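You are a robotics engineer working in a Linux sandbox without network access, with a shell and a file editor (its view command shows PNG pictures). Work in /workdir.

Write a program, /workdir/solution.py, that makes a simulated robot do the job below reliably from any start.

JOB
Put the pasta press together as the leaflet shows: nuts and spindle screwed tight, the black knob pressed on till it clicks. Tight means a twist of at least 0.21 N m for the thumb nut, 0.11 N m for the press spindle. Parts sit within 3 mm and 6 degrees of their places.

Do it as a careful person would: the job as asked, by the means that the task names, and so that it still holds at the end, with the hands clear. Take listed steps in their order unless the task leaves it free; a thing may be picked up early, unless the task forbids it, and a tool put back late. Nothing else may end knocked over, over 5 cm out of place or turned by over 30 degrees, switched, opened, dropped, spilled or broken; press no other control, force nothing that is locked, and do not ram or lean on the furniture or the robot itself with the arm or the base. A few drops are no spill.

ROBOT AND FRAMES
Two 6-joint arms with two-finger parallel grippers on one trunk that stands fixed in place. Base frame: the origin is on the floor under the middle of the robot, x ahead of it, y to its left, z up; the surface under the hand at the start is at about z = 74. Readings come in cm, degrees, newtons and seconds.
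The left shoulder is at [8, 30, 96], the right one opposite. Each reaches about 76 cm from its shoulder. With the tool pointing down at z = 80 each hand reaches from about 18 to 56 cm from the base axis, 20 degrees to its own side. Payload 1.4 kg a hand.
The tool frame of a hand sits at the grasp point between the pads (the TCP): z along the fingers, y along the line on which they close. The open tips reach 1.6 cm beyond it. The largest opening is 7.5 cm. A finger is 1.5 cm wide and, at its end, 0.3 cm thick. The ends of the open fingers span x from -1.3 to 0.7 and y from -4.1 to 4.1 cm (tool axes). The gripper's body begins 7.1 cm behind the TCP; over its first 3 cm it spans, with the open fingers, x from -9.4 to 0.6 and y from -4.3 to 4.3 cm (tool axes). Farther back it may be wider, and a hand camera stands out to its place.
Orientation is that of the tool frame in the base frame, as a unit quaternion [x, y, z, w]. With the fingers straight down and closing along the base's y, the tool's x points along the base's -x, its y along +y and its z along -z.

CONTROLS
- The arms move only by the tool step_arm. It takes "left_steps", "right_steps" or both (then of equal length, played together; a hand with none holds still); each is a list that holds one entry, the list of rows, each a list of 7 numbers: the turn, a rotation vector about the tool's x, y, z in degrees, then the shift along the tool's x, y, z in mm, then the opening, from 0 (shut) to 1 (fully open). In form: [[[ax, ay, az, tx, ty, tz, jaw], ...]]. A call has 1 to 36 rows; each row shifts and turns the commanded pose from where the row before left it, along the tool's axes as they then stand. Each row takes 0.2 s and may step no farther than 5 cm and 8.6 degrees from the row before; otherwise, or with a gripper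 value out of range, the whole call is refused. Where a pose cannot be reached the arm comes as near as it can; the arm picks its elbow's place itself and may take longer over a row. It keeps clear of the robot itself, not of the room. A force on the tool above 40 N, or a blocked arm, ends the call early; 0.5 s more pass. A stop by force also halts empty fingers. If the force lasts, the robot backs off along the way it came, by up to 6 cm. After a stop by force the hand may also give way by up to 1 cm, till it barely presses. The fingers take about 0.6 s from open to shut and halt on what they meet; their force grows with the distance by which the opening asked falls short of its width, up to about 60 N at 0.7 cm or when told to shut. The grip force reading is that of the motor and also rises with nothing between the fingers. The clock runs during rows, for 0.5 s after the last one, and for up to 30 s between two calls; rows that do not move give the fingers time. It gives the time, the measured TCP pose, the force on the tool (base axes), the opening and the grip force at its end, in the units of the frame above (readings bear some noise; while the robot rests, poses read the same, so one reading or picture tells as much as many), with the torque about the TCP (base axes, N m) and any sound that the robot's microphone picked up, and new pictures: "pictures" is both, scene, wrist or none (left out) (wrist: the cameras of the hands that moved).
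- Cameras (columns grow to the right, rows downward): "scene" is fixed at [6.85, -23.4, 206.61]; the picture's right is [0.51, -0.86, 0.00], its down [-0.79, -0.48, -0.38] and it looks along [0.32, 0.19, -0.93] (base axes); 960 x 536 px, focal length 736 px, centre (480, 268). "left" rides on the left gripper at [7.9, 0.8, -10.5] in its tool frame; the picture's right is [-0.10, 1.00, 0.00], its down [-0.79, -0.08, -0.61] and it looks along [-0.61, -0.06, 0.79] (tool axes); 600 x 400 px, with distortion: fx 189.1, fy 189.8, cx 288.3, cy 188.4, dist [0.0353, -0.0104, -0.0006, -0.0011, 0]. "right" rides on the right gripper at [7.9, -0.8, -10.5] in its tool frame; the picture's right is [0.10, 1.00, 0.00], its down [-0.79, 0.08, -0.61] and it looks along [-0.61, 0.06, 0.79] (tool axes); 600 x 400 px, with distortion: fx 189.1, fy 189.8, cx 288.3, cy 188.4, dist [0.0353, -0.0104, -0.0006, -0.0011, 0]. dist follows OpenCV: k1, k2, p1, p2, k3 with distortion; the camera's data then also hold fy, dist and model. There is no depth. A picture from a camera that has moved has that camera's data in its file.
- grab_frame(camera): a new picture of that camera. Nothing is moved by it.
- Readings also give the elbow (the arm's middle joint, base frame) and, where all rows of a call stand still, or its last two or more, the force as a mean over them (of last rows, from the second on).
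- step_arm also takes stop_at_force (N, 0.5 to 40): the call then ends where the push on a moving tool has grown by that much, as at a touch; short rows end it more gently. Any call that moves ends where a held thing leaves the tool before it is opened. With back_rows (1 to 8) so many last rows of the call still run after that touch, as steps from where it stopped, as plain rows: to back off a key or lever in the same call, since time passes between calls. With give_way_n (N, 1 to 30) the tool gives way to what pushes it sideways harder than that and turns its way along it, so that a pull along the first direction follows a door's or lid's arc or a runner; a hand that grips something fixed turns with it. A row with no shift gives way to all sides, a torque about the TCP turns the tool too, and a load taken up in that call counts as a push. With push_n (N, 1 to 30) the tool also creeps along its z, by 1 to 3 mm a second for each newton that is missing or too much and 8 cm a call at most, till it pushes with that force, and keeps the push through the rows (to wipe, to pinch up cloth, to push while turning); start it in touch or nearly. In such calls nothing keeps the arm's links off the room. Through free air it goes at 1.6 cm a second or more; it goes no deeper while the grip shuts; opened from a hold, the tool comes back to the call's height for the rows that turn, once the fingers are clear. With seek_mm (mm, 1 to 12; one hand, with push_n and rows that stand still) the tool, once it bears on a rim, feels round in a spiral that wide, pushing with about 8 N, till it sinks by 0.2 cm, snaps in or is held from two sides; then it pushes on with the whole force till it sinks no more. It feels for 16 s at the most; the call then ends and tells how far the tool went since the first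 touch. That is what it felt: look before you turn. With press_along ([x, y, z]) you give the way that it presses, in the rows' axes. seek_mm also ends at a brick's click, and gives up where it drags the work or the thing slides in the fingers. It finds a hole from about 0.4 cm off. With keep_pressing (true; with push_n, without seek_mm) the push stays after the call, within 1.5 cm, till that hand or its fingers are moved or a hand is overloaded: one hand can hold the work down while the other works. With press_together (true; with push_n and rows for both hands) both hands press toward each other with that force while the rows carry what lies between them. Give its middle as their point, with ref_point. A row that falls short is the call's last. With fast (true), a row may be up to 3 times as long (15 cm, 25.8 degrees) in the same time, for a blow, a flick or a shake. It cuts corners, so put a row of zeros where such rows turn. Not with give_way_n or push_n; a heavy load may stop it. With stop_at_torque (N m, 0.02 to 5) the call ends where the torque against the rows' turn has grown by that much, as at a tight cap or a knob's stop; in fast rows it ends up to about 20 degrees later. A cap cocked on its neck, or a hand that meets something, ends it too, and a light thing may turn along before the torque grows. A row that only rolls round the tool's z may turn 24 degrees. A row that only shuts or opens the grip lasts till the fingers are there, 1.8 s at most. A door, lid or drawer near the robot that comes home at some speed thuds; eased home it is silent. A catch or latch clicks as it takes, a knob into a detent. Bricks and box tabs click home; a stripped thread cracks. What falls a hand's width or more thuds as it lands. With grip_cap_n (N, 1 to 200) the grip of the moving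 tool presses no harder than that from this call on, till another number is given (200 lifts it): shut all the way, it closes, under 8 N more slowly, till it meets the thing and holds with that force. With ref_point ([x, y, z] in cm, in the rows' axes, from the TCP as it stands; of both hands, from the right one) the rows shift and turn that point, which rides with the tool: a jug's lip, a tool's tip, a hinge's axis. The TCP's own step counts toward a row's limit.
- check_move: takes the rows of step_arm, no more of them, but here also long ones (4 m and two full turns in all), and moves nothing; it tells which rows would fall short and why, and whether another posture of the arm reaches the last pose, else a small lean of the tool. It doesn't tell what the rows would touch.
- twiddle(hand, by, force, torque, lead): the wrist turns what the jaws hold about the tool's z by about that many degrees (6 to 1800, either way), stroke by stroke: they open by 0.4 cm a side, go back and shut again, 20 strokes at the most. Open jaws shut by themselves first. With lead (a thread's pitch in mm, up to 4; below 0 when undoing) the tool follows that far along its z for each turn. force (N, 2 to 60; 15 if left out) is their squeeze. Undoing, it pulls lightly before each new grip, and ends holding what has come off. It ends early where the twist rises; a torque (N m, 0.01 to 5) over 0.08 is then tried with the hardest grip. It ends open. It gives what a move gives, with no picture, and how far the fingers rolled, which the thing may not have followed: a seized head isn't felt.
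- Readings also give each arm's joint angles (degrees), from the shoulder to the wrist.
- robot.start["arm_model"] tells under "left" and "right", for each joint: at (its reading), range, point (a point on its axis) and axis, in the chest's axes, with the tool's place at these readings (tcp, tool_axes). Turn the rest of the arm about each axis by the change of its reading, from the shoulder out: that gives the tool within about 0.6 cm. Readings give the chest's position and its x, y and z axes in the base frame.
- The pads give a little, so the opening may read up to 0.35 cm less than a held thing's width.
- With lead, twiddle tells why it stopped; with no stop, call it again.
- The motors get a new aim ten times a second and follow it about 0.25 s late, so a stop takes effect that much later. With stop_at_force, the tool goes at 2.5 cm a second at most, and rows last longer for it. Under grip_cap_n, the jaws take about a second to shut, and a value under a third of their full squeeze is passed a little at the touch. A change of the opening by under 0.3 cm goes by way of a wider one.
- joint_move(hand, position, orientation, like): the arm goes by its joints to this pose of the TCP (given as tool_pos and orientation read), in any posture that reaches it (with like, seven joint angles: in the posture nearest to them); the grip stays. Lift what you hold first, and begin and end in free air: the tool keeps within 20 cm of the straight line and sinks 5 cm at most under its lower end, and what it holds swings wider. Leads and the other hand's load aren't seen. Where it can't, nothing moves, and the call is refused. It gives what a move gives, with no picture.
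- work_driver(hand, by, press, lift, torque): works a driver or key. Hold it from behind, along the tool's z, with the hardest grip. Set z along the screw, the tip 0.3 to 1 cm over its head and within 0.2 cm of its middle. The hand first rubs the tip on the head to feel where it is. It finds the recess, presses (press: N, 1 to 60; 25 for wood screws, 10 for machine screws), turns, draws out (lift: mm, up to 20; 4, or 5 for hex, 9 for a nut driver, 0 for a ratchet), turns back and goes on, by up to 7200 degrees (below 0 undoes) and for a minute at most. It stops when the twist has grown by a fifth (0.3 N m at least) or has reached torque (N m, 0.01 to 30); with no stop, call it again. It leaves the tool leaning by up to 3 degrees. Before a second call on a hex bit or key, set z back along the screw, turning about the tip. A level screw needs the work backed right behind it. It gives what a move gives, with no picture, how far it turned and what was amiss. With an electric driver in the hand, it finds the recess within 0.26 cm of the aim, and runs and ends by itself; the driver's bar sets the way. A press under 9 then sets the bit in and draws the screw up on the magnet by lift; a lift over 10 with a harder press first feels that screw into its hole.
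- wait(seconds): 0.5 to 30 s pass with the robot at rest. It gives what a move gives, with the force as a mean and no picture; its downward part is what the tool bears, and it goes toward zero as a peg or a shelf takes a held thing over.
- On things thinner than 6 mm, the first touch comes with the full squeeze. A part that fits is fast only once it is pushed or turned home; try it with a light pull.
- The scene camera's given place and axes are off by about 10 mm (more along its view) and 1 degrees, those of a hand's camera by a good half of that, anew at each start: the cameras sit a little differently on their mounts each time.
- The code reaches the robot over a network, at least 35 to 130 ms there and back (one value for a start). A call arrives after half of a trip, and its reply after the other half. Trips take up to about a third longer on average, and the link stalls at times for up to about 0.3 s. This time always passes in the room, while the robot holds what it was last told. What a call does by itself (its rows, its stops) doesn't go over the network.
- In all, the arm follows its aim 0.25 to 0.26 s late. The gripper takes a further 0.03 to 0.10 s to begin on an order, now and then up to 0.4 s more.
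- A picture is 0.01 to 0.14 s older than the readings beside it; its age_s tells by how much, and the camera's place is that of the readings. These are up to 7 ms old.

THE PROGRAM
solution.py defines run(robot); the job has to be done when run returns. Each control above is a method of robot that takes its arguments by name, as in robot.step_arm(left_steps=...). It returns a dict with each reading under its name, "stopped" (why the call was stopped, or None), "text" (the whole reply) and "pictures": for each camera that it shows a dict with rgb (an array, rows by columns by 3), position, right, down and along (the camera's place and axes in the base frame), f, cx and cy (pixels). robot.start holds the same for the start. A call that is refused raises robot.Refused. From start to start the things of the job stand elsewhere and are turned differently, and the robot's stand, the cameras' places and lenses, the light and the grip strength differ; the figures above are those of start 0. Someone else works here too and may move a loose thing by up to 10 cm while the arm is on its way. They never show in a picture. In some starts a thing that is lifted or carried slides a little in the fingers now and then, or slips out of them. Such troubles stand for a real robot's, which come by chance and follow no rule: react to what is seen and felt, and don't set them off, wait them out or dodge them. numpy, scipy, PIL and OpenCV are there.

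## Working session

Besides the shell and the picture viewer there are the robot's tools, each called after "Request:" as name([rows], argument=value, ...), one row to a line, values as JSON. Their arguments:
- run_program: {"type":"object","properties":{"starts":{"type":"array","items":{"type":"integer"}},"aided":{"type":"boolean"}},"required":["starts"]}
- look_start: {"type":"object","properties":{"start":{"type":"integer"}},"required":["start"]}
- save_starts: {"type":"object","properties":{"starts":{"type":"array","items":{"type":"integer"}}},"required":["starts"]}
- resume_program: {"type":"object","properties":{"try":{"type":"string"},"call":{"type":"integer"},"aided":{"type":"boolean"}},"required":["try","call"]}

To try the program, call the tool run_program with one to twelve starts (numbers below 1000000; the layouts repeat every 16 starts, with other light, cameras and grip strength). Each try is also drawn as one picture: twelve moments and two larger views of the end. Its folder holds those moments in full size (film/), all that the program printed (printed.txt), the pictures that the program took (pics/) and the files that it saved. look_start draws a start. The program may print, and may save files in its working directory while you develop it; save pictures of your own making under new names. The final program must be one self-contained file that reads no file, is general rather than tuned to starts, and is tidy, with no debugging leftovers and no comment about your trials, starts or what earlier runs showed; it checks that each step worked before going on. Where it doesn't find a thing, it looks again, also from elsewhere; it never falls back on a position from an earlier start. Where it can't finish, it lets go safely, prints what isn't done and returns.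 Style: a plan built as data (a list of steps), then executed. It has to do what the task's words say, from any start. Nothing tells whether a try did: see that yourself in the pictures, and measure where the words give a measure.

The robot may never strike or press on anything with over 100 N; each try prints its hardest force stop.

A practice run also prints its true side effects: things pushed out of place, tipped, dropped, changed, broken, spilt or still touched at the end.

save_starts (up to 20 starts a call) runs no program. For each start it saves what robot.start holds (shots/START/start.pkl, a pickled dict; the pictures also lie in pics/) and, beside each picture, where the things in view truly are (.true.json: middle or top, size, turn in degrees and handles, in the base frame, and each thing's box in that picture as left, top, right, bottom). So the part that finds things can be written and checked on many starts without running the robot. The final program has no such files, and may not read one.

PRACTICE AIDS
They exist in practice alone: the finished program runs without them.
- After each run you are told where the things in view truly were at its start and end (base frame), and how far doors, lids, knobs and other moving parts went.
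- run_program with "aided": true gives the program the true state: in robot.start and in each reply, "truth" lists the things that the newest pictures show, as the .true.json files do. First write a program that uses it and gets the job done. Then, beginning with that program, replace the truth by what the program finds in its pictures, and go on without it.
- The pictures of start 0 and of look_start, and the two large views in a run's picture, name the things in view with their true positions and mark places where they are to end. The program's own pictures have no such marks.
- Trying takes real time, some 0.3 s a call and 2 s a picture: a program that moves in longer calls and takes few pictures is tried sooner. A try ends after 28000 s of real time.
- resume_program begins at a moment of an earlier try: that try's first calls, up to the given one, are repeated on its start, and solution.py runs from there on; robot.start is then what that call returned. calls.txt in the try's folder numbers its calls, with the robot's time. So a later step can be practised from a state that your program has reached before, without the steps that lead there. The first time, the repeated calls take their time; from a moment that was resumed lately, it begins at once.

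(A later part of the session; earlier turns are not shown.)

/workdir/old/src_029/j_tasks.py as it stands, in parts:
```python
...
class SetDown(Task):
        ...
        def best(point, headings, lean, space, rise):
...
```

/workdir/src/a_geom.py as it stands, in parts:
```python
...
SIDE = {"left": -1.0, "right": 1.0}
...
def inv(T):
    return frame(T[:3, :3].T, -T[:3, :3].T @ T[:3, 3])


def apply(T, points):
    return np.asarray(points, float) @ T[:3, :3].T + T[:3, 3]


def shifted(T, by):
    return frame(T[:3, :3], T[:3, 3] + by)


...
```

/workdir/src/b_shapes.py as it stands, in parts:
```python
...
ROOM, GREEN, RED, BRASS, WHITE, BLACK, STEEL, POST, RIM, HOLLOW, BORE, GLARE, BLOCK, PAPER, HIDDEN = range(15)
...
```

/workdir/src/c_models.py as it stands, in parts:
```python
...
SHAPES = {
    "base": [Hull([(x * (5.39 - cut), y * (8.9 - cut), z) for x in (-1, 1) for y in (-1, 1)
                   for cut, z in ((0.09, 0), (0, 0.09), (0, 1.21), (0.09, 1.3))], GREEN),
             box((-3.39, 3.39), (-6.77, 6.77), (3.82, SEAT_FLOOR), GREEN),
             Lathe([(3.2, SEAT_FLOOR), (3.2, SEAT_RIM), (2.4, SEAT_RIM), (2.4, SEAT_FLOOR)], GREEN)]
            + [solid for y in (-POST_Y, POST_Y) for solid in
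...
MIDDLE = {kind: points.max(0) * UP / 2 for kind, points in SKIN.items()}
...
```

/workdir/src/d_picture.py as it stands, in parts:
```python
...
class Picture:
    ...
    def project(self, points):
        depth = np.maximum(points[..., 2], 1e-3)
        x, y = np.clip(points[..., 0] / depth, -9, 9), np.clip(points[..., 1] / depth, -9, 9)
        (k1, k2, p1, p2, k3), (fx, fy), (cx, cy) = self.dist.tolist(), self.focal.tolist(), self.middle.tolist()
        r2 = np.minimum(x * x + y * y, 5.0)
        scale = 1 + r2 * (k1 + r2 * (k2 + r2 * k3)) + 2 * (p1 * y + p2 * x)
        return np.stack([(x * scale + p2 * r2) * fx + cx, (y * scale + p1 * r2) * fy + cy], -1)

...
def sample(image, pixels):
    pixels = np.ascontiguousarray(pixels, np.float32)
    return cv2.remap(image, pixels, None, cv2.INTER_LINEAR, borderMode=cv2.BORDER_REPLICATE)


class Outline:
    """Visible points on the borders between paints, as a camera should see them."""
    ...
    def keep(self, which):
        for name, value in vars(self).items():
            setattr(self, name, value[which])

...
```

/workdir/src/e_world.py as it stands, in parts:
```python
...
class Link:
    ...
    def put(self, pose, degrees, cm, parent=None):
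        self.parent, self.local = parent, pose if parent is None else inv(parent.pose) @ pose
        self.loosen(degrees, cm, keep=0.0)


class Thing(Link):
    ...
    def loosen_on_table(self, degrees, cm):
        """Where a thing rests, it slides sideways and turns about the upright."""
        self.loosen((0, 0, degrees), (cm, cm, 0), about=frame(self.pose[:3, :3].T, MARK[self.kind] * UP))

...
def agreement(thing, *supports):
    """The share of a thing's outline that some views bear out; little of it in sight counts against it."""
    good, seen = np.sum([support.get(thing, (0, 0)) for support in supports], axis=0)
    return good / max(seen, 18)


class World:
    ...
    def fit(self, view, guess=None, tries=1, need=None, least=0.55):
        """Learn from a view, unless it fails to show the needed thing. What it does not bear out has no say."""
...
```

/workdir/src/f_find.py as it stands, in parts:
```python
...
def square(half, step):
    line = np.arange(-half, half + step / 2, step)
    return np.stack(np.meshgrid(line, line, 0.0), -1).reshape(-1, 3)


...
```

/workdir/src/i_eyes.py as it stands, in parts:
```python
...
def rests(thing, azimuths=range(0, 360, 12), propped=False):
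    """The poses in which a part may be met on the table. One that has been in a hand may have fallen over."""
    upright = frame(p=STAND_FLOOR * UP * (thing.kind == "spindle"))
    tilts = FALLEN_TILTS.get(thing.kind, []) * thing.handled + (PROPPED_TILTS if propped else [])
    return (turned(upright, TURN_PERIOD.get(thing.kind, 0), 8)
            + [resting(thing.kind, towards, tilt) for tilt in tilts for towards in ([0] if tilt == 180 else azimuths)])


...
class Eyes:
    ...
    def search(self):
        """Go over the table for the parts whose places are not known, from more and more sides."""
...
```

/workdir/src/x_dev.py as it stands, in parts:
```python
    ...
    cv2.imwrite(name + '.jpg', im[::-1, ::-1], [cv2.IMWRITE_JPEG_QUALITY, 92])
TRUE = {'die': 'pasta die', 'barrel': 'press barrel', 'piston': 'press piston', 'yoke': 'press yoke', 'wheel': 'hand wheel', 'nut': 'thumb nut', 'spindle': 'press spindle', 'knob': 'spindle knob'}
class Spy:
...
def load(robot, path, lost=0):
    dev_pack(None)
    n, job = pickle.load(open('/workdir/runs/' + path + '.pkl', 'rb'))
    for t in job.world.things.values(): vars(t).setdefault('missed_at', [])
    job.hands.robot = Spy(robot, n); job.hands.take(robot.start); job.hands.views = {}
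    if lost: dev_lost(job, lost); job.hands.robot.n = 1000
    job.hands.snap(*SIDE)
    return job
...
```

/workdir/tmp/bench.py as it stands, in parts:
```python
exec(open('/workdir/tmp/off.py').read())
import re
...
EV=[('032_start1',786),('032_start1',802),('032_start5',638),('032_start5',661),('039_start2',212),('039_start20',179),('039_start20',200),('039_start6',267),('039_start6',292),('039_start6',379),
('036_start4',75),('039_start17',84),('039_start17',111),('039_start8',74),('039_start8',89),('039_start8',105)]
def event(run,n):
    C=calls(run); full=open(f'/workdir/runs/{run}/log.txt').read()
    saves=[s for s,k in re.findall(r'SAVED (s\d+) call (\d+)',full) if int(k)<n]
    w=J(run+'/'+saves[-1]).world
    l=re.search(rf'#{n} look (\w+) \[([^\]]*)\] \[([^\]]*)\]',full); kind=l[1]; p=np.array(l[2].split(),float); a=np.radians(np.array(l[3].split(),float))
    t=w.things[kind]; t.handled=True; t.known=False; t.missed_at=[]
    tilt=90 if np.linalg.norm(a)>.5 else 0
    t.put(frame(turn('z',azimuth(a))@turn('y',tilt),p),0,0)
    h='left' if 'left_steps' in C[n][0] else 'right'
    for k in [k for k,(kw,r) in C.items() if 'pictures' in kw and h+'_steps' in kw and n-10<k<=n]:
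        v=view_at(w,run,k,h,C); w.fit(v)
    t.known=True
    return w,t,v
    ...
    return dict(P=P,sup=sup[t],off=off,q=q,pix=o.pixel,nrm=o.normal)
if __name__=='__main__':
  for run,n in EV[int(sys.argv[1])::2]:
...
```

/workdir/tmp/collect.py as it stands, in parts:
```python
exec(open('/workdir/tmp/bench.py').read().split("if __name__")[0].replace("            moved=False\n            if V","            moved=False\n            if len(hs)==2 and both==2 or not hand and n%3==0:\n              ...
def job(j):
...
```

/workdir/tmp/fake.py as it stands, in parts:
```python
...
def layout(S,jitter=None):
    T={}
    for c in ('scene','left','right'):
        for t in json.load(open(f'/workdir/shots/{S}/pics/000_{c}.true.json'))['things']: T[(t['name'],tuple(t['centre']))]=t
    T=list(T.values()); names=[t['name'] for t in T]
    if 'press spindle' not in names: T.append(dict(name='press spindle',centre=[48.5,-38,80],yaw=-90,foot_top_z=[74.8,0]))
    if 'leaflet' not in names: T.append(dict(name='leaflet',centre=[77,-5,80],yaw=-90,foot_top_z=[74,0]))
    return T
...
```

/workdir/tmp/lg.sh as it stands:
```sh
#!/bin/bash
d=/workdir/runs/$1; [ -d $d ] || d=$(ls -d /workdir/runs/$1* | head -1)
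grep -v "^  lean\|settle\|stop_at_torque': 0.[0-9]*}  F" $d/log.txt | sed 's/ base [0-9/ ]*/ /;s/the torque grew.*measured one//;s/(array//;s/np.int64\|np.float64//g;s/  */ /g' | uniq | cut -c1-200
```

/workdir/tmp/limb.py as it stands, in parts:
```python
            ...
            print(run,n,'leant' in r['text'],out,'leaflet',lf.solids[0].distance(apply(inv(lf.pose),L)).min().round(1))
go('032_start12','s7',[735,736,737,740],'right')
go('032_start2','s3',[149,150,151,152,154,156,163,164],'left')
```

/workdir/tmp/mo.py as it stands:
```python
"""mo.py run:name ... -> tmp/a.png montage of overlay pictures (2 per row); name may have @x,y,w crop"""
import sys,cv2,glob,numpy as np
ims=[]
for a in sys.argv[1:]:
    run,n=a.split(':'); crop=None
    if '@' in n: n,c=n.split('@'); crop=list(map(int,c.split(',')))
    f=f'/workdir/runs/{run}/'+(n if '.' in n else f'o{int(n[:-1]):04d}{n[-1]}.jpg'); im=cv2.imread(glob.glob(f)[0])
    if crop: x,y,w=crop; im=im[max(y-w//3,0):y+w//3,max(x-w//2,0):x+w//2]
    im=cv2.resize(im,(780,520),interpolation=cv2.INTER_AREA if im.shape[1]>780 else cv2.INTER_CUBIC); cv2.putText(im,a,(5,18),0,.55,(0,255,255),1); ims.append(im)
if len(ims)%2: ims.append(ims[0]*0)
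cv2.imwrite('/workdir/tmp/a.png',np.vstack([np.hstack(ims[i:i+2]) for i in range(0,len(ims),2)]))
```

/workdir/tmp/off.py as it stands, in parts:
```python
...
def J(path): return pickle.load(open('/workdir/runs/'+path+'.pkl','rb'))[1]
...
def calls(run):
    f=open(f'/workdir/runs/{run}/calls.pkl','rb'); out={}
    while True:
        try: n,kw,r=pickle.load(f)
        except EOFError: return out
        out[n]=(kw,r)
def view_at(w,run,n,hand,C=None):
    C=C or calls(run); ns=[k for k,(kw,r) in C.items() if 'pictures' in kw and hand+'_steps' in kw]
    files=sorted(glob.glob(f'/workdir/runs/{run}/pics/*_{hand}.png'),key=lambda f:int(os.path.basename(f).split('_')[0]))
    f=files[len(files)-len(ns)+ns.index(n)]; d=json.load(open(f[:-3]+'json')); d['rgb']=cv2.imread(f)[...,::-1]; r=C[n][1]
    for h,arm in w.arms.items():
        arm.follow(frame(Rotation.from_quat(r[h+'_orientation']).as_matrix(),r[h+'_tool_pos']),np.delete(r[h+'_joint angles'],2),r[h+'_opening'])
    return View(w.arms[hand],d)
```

View /workdir/tmp/a.png

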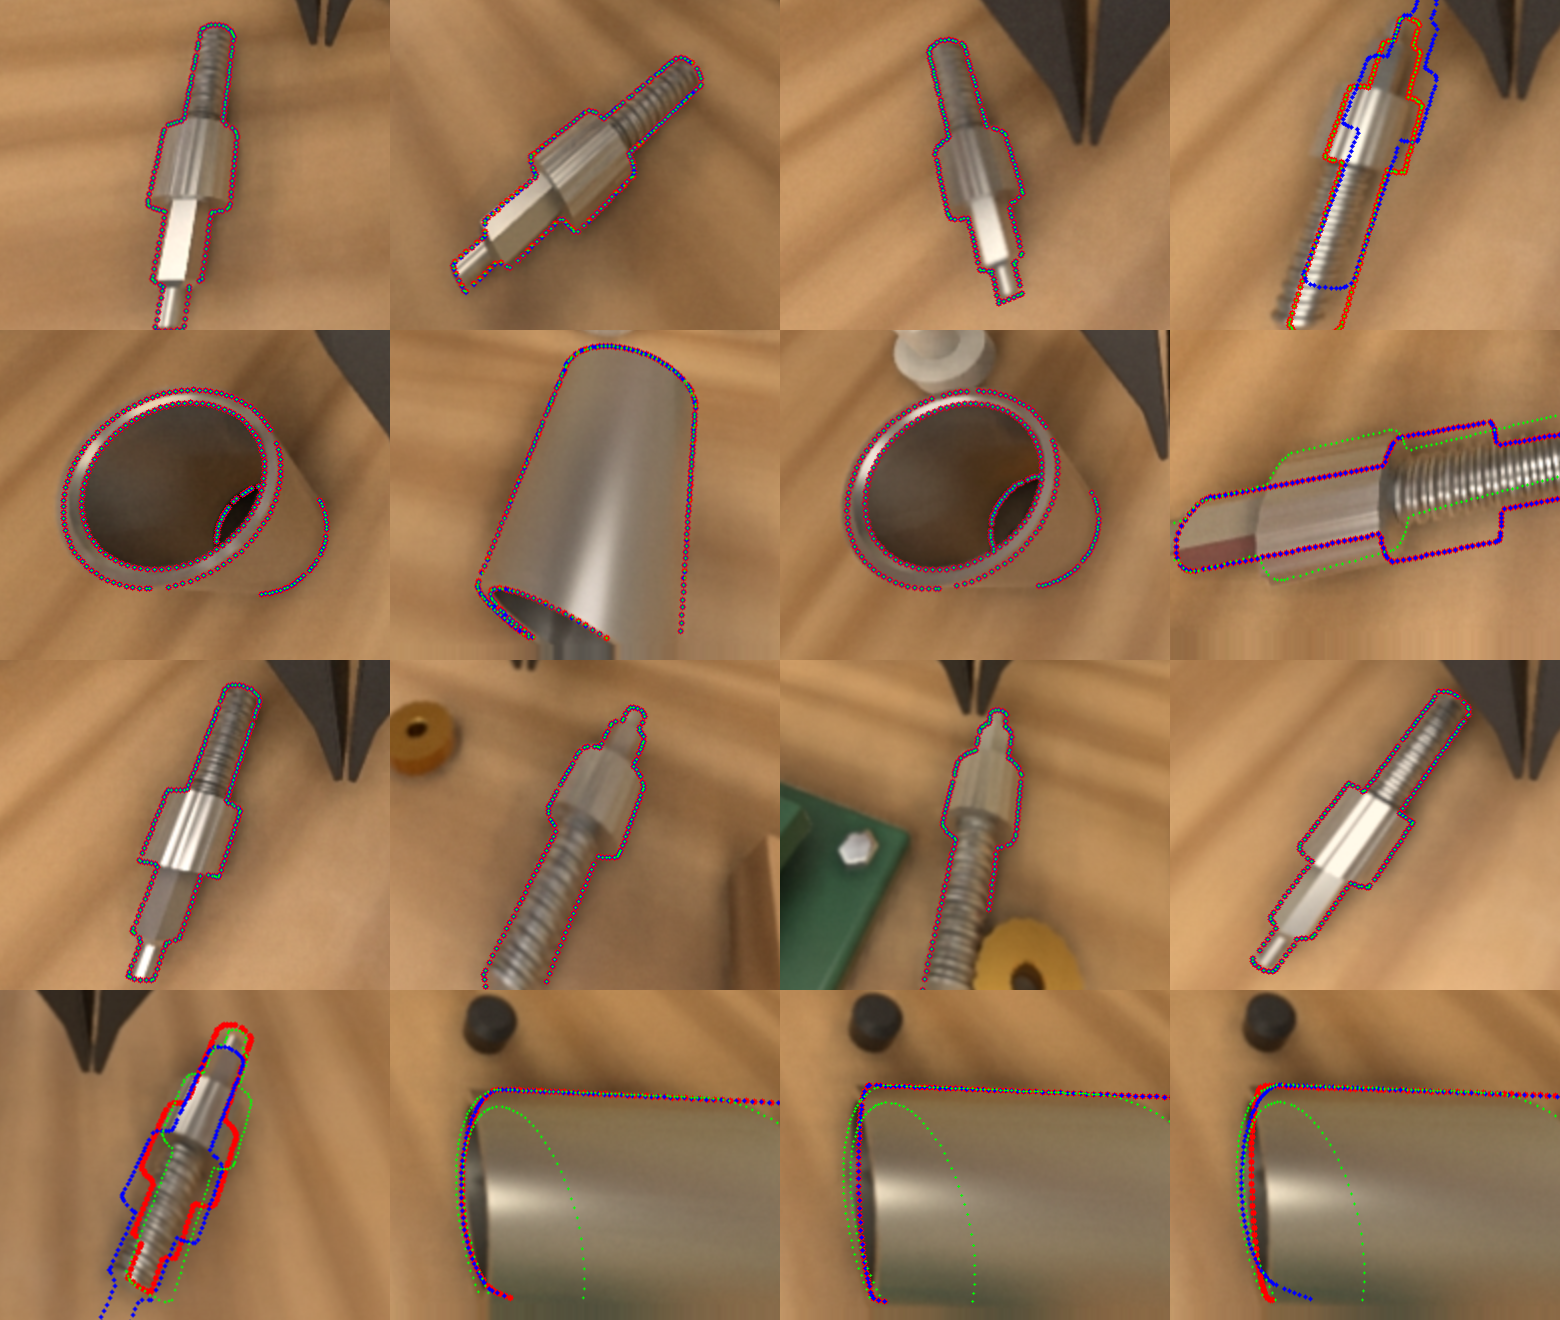

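```bash
cd /workdir; cat > tmp/bench3.py <<'E'
__name__='x'
exec(open('/workdir/tmp/bench.py').read().replace("if __name__=='__main__'","if 0"))
ims=[]
def greyness(view,kind,pose,shifts):
    picture=view.picture
    o=Outline(picture,view.camera,[(SHAPES[kind],pose)],[0]); o.keep(o.outer==ROOM)
    if len(o.body)<12: return np.zeros(len(shifts))
    px=picture.project(np.float32(o.seen)+np.float32(shifts@view.camera[:3,:3])[:,None])
    return sum(np.clip(sample(picture.warm,px+k*o.normal)-sample(picture.warm,px-k*o.normal),-.3,.3).mean(1) for k in (2,4))
for run,n in EV:
    w,t,v=event(run,n); t0=time.time()
    L=np.log(cv2.GaussianBlur(v.picture.rgb,(0,0),.6)+8); v.picture.warm=np.clip(L[...,0]-L[...,2],0.2,0.9)
    mid=apply(t.pose,MIDDLE[t.kind])*[1,1,0]; sh=square(2.4,0.15); R=[]
    for P in rests(t,range(0,360,4)):
        P=shifted(P,mid); s=greyness(v,t.kind,P,sh); R.append((s.max(),shifted(P,sh[s.argmax()])))
    s,P=max(R,key=lambda r:r[0]); other=max(x for x,Q in R if (abs if t.kind=='barrel' else float)(Q[:3,2]@P[:3,2])<.9)
    im=cv2.resize(np.clip(v.picture.rgb,0,255).astype(np.uint8)[...,::-1],None,fx=2,fy=2)
    t.put(P,0,0); t.loosen_on_table(1.5,0.1); cam=v.camera; w.fit(v)
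    for Q,c,col in ((P,cam,(0,0,255)),(t.pose,v.camera,(0,255,0))):
        o=Outline(v.picture,c,[(t.solids,Q)],[0])
        for p in o.pixel: cv2.circle(im,tuple(int(x) for x in p*2+.5),1,col,-1)
    print(run,n,P[:3,2].round(1),round(s,2),round(other,2),round(agreement(t,v.support),2),round(time.time()-t0))
    ims.append(cv2.getRectSubPix(im,(390,330),tuple(map(float,o.pixel.mean(0)*2)))[::-1,::-1])
cv2.imwrite('a.png',np.vstack([np.hstack(ims[i:i+4]) for i in range(0,16,4)]))
E
export OMP_NUM_THREADS=1; python tmp/bench3.py
```

```text
032_start1 786 [-1.   0.1  0. ] 0.33 0.27 0.69 1
032_start1 802 [-1.  0.  0.] 0.35 0.27 0.65 1
032_start5 638 [-0.9  0.4  0. ] 0.34 0.28 0.77 1
032_start5 661 [ 0.4 -0.9  0. ] 0.4 0.32 0.73 1
039_start2 212 [ 1.  -0.1  0. ] 0.32 0.25 0.62 1
039_start20 179 [1.  0.3 0. ] 0.24 0.18 0.6 1
039_start20 200 [-0.4  0.9  0. ] 0.4 0.28 0.76 1
039_start6 267 [1.  0.1 0. ] 0.35 0.29 0.68 1
039_start6 292 [-0.  1.  0.] 0.43 0.3 0.76 1
039_start6 379 [0.5 0.9 0. ] 0.3 0.24 0.46 1
036_start4 75 [0. 0. 1.] 0.29 0.22 0.65 1
039_start17 84 [0. 0. 1.] 0.24 0.17 0.67 1
039_start17 111 [-1.   0.2  0. ] 0.32 0.19 0.84 1
039_start8 74 [-0.9  0.5  0. ] 0.28 0.18 0.47 1
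039_start8 89 [ 0.9 -0.5  0. ] 0.28 0.2 0.65 1
039_start8 105 [ 0.9 -0.4  0. ] 0.31 0.25 0.54 1
```

View /workdir/tmp/a.png

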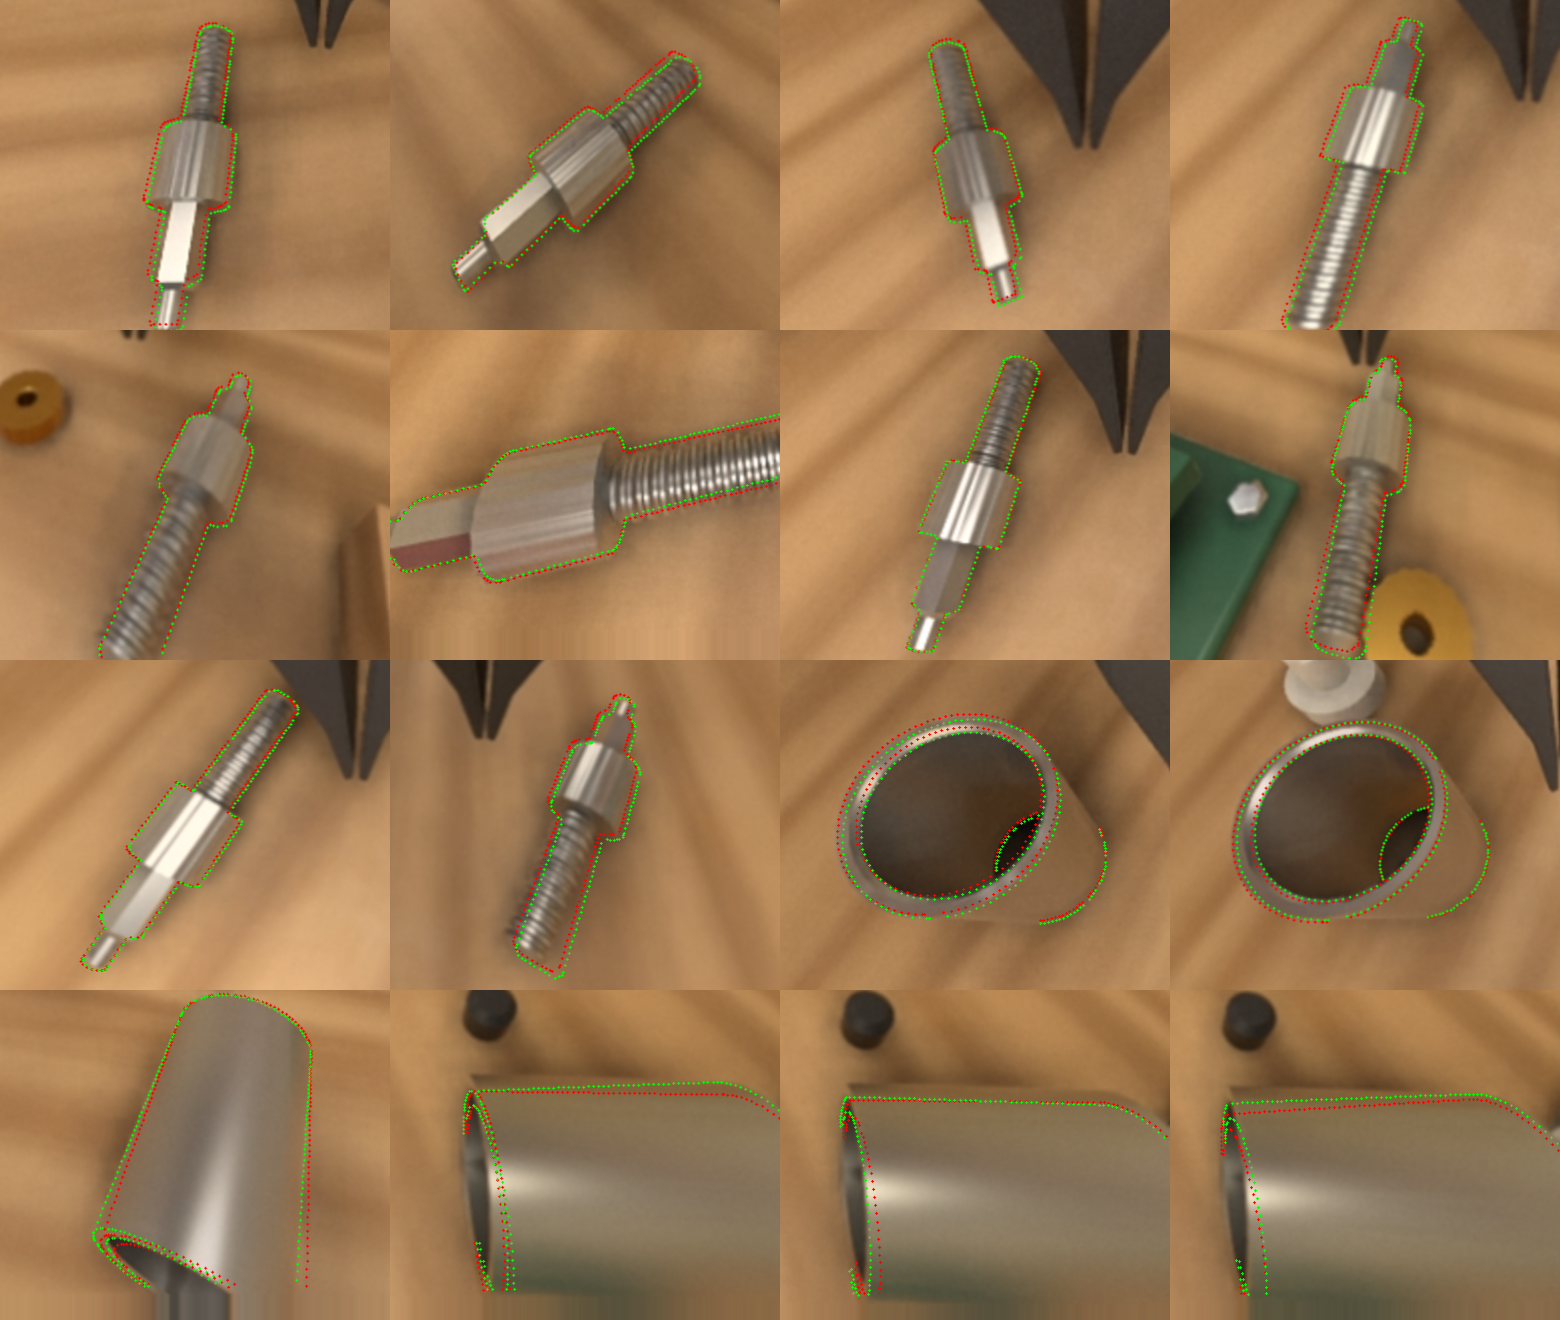

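```bash
cd /workdir; cat > tmp/barend.py <<'E'
exec(open('/workdir/tmp/off.py').read())
import re
ims=[]
for run in ['031_start3','032_start1','032_start12','032_start2','032_start5','039_start17']:
    C=calls(run); full=open(f'/workdir/runs/{run}/log.txt').read(); n3=int(re.search(r'SAVED s3 call (\d+)',full)[1])
    T=[(n,t['tilt'],t['foot_top_z']) for n,(kw,r) in C.items() for t in r.get('truth',[]) if t['name']=='press barrel' and n<=n3][-1]; print(run,T)
    m4=re.search(r'SAVED s4 call (\d+)',full)
    for s,n in [('s3',n3)]+[('s4',int(m4[1])) if m4 else ('s3',n3)]:
        w=J(run+'/'+s).world; best=None
        for h in SIDE:
            k=max(k for k,(kw,r) in C.items() if 'pictures' in kw and h+'_steps' in kw and k<=n)
            v=view_at(w,run,k,h,C); p=apply(inv(v.camera),(0,0,13.5 if s=='s4' else 11))
            if best is None or np.linalg.norm(p)<np.linalg.norm(best[1]): best=v,p
        v,p=best; u=v.picture.project(p); r=int((4 if s=='s4' else 6)*190/p[2])
        im=cv2.getRectSubPix(np.clip(v.picture.rgb,0,255).astype(np.uint8),(2*r,2*r),tuple(map(float,u)))
        im=cv2.resize(im,(360,360),interpolation=cv2.INTER_CUBIC)[::-1,::-1,::-1].copy(); cv2.putText(im,f'{run} {T[1]}',(5,18),0,.55,(0,255,255),1); ims.append(im)
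cv2.imwrite('a.png',np.vstack([np.hstack(ims[i:i+4]) for i in range(0,12,4)]))
E
OMP_NUM_THREADS=1 python tmp/barend.py
```

```text
031_start3 (105, 180, [79.7, 88.2])
032_start1 (110, 0, [79.7, 88.2])
032_start12 (120, 180, [79.7, 88.2])
032_start2 (115, 180, [79.7, 88.2])
032_start5 (111, 0, [79.7, 88.2])
039_start17 (139, 179, [79.7, 88.3])
```

View /workdir/tmp/a.png

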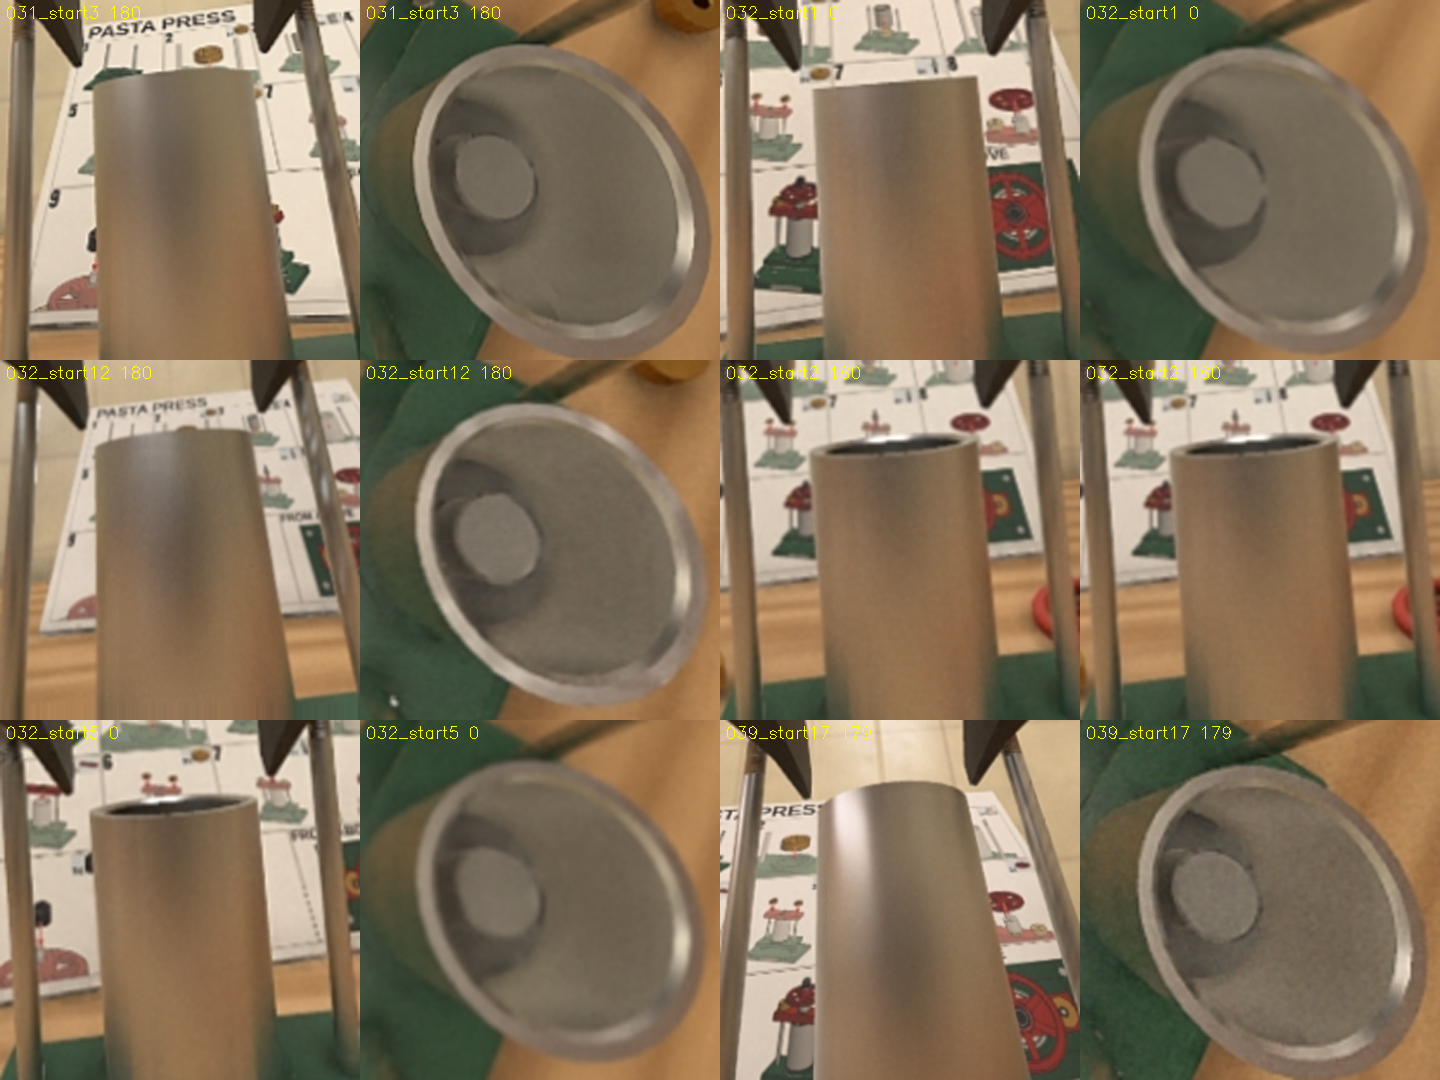

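```bash
cd /workdir; tmp/lg.sh 039_start6 | grep -A14 "DROP yoke" | cut -c1-130; ls runs/039_start6/o01[7-9]*r.jpg runs/039_start6/o02[01]*r.jpg | xargs -n1 basename | tr '\n' ' '
```

```text
DROP yoke [-4.79 -6.43 20.31]
 #176 {} heard: thud F [-2.3, -1.6, -1.5] M [0.02, -0.02, 0.01] op 4.38
TROUBLE dropped by the harness
 #181 look yoke [-4.8 -6.41 20.34] [-0.7 -0.2] 0 0/0 0/0 true [-26.2 -6.6 0. ] 180 -91.0
 #184 look yoke [-4.8 -6.41 20.34] [-0.7 -0.2] 0 0/0 0/0 true [-26.2 -6.6 0. ] 180 -91.0
 #187 look yoke [-4.8 -6.41 20.34] [-0.7 -0.2] 0 0/0 0/0 true [-26.2 -6.6 0. ] 180 -91.0
 find yoke True [-26.24 -6.53 0. ] [-0. -0. 1.] (0.52, [0.39], ((121), (156)))
 grip 4.35 right 35 88.91 90.0 True [-0.57 -0. -0.82] [-0.57 0. -0.82]
 #191 look yoke [-26.21 -6.6 -0. ] [-0. -0.] -1 175/267 true [-26.2 -6.6 0. ] 180 -91.0
 #193 look yoke [-26.25 -6.62 -0. ] [-0. -0.] -1 195/301 true [-26.2 -6.6 0. ] 180 -91.0
 #195 look yoke [-26.27 -6.62 -0. ] [-0. -0.] -1 177/282 true [-26.2 -6.6 0. ] 180 -91.0
 #197 look yoke [-26.31 -6.63 -0. ] [-0. -0.] -1 182/284 true [-26.2 -6.6 0. ] 180 -91.0
 pick error [-0.03 0.33 0.19 0.73 0.67 -0.5 ]
 #201 look yoke [-26.09 -6.55 3.55] [-1. -0.6] -1 174/277 true [-25.9 -6.4 3.2] 179 -91.0
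 #206 look yoke [ 0.22 0.06 18.93] [-0.5 -0.2] 0 178/272 105/157 true [ 0.3 0. 18.4] 180 -90.0
o0171r.jpg o0174r.jpg o0181r.jpg o0184r.jpg o0187r.jpg o0191r.jpg o0193r.jpg o0195r.jpg o0197r.jpg o0201r.jpg o0206r.jpg o0210r.jpg o0214r.jpg 
```

```bash
cd /workdir; python tmp/mo.py 039_start6:181r 039_start6:191r; python - <<'E'
import pickle
for run,name in (('039_start3','press yoke'),('039_start2','hand wheel')):
    f=open(f'runs/{run}/calls.pkl','rb'); last=None
    while True:
        try: n,kw,r=pickle.load(f)
        except EOFError: break
        for t in r.get('truth',[]):
            if t['name']==name: last=t
    print({k:last[k] for k in ('centre','tilt','yaw','foot_top_z')})
E
sed -n 70,123p src/a_geom.py; sed -n 1,66p tmp/fake.py; cat tmp/sub.py
```

```text
{'centre': [43.4, -17.6, 75.8], 'tilt': 26, 'yaw': -79.0, 'foot_top_z': [74.0, 77.5]}
{'centre': [66.4, 15.8, 75.1], 'tilt': 180, 'yaw': 121.0, 'foot_top_z': [74.0, 76.3]}

def tool_pose(point, heading, lean):
    """Tool pose with level closing line, the fingers leaning out along the heading."""
    return frame(turn("z", heading) @ turn("y", -lean) @ DOWN, point)


def heading_of(pose):
    return azimuth(pose[:3, 1]) - 90


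UPPER_ARM, FOREARM, FOREARM_BEND, WRIST = 26.4, 25.224, 13.762, 7.4
WRIST_IN_TOOL = np.array([-4.4, 0.0, -16.63])
JOINT_RANGE = np.array([[-148, 173], [-88, 118], [2, 175], [-88, 88], [2, 178], [-118, 118]], float)


def arm_root(hand):
    return np.array([6.0, -30.0 * SIDE[hand], 96.0])


def forward(hand, q):
    """Tool pose, and a point on and the direction of each joint's axis."""
    s = SIDE[hand]
    Z = turn("z", s * q[0])
    ray = lambda a: Z @ [np.sin(np.radians(a)), 0.0, np.cos(np.radians(a))]
    shoulder = arm_root(hand) + 2.0 * Z[:, 0]
    elbow = shoulder + UPPER_ARM * ray(q[1])
    wrist = elbow + FOREARM * ray(q[1] + q[2] - FOREARM_BEND)
    centre = wrist + WRIST * ray(q[1] + q[2] + q[3])
    A = Z @ turn("y", q[1] + q[2] + q[3] - 180)
    R = A @ turn("x", -s * (q[4] - 90)) @ DOWN @ turn("z", s * q[5])
    points = np.array([arm_root(hand), shoulder, elbow, wrist, centre, centre])
    axes = np.array([s * UP, Z[:, 1], Z[:, 1], Z[:, 1], -s * A[:, 0], s * R[:, 2]])
    return frame(R, centre - R @ WRIST_IN_TOOL), points, axes


def inverse(hand, T):
    """Joint angles for a tool pose, or None where it is too far."""
    s = SIDE[hand]
    centre = apply(T, WRIST_IN_TOOL) - arm_root(hand)
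    yaw = np.degrees(np.arctan2(centre[1], centre[0]))
    R = turn("z", -yaw) @ T[:3, :3]
    pitch = np.arctan2(R[0, 2], R[2, 2]) % (2 * np.pi)
    side = np.degrees(np.arcsin(np.clip(R[1, 2], -1, 1)))
    rest = (turn("y", np.degrees(pitch) - 180) @ turn("x", side) @ DOWN).T @ R
    roll = np.degrees(np.arctan2(rest[1, 0], rest[0, 0]))
    x = np.hypot(centre[0], centre[1]) - 2.0 - WRIST * np.sin(pitch)
    z = centre[2] - WRIST * np.cos(pitch)
    c = (x * x + z * z - UPPER_ARM ** 2 - FOREARM ** 2) / (2 * UPPER_ARM * FOREARM)
    if abs(c) > 1:
        return None
    bend = np.arccos(c)
    lift = np.arctan2(x, z) - np.arctan2(FOREARM * np.sin(bend), UPPER_ARM + FOREARM * c)
    lift, elbow = np.degrees(lift), np.degrees(bend) + FOREARM_BEND
    return np.array([s * yaw, lift, elbow, np.degrees(pitch) - lift - elbow, 90 - s * side, s * roll])
"""offline planning test: fake robot, perfect knowledge"""
import sys,json,os,traceback
os.environ['OMP_NUM_THREADS']='1'
exec(open('/workdir/tmp/off.py').read())
VERB=len(sys.argv)>2
m.note=(lambda *a:print(*a)) if VERB else (lambda *a:None)
class Fake:
    class Refused(Exception): pass
    def __init__(s,S):
        s.start=pickle.load(open(f'/workdir/shots/{S}/start.pkl','rb')); s.r={k:v for k,v in s.start.items()}; s.n=0; s.t=0
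        s.T={h:frame(Rotation.from_quat(s.r[h+'_orientation']).as_matrix(),s.r[h+'_tool_pos']) for h in SIDE}; s.worst=99
    def step_arm(s,**kw):
        s.n+=1; r=dict(s.r); r['stopped']=None; r['text']='heard: snap'
        for h in SIDE:
            for row in kw.get(h+'_steps',[[]])[0]:
                s.T[h]=s.T[h]@twist(np.r_[np.radians(row[:3]),np.array(row[3:6])/10]); s.t+=0.2
                held=s.w.held(h)
                r[h+'_opening']=max(row[6]*7.5,getattr(s,'width',0) if row[6]==0 else 0)
                q=inverse(h,s.T[h]); mg=min((q - JOINT_RANGE[:, 0]).min(), (JOINT_RANGE[:, 1] - q).min())
                s.worst=min(s.worst,mg)
                if mg<0.5 and VERB: print('  LIMIT',h,q.round(1),[f.name for f in traceback.extract_stack()[-7:-2]])
            r[h+'_tool_pos']=s.T[h][:3,3]; r[h+'_orientation']=Rotation.from_matrix(s.T[h][:3,:3]).as_quat(); r[h+'_joint angles']=np.insert(inverse(h,s.T[h]),2,0)
        s.r=r; return r
class V:
    def __init__(s,arm): s.arm=arm
    support={}
m.agreement=lambda *a:1
SetDown.seen_seated=DropIn.seen_seated=lambda *a:True
def look(self,*hands,**k):
    self.hands.robot.n+=1; self.hands.robot.pics=getattr(self.hands.robot,'pics',0)+len(hands)
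    return [V(self.world.arms[h]) for h in hands]
Eyes.look=look
def shut(self):
    self.hands.robot.width=self.grip.width; self.hands.set_jaw(self.hand,0.0)
Task.shut=shut
Task.twist_felt=lambda self: 0.07+(0.5 if self.height<self.spec.seat else 0)
if VERB:
    def tinit(s,*a): Exception.__init__(s,*a); print('  RAISE',a,[(f.name,f.lineno) for f in traceback.extract_stack()[-6:-1]])
    Trouble.__init__=tinit
m.dev_key=lambda *a:None
for k in WEIGHT: WEIGHT[k]=0.0
FRICTION*=0.3
def layout(S,jitter=None):
    T={}
    for c in ('scene','left','right'):
        for t in json.load(open(f'/workdir/shots/{S}/pics/000_{c}.true.json'))['things']: T[(t['name'],tuple(t['centre']))]=t
    T=list(T.values()); names=[t['name'] for t in T]
    if 'press spindle' not in names: T.append(dict(name='press spindle',centre=[48.5,-38,80],yaw=-90,foot_top_z=[74.8,0]))
    if 'leaflet' not in names: T.append(dict(name='leaflet',centre=[77,-5,80],yaw=-90,foot_top_z=[74,0]))
    return T
def make(S,things=None):
    f=Fake(S); w=World(THINGS); f.w=w; h=Hands(f,w); f.hands=h; e=Eyes(h)
    B=np.array([50,0 if S==13 else -5,74.])
    w.trunk.local=frame(p=-B); w.things['base'].known=True
    for a in w.arms.values(): a.tied=True
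    T=things or layout(S); nuts=sorted([t for t in T if t['name']=='thumb nut'],key=lambda t:-t['centre'][1])
    for name,th in w.things.items():
        if th.kind in TRUE:
            t=nuts[name!='left nut'] if th.kind=='nut' else [t for t in T if t['name']==TRUE[th.kind]][0]
            th.put(frame(turn('z',t['yaw']+90),np.r_[t['centre'][:2],t['foot_top_z'][0]]-B),0,0); th.known=True
    st=w.things['stand']; st.known=True; st.put(frame(p=w.things['spindle'].pose[:3,3]*[1,1,0]),0,0)
    t=[t for t in T if t['name']=='leaflet'][0]; L=w.things['leaflet']; L.known=True
    L.put(frame(turn('z',t['yaw']+90),np.r_[t['centre'][:2],74]-B)@frame(p=(-9.5,0,0)),0,0)
    for hand in SIDE: h.follow(hand,[inverse(hand,station(hand,*LOOKOUTS[-1]))])
    return f,e
if __name__=='__main__':
def sub(f,a,b):
    f='/workdir/src/'+f if '/' not in f else f
    s=open(f).read();assert s.count(a)==1,(f,a,s.count(a));open(f,'w').write(s.replace(a,b))

def between(f,a,b,new):
    f='/workdir/src/'+f; s=open(f).read(); i=s.index(a); j=s.index(b,i) if b else len(s); open(f,'w').write(s[:i]+new+s[j:])
```

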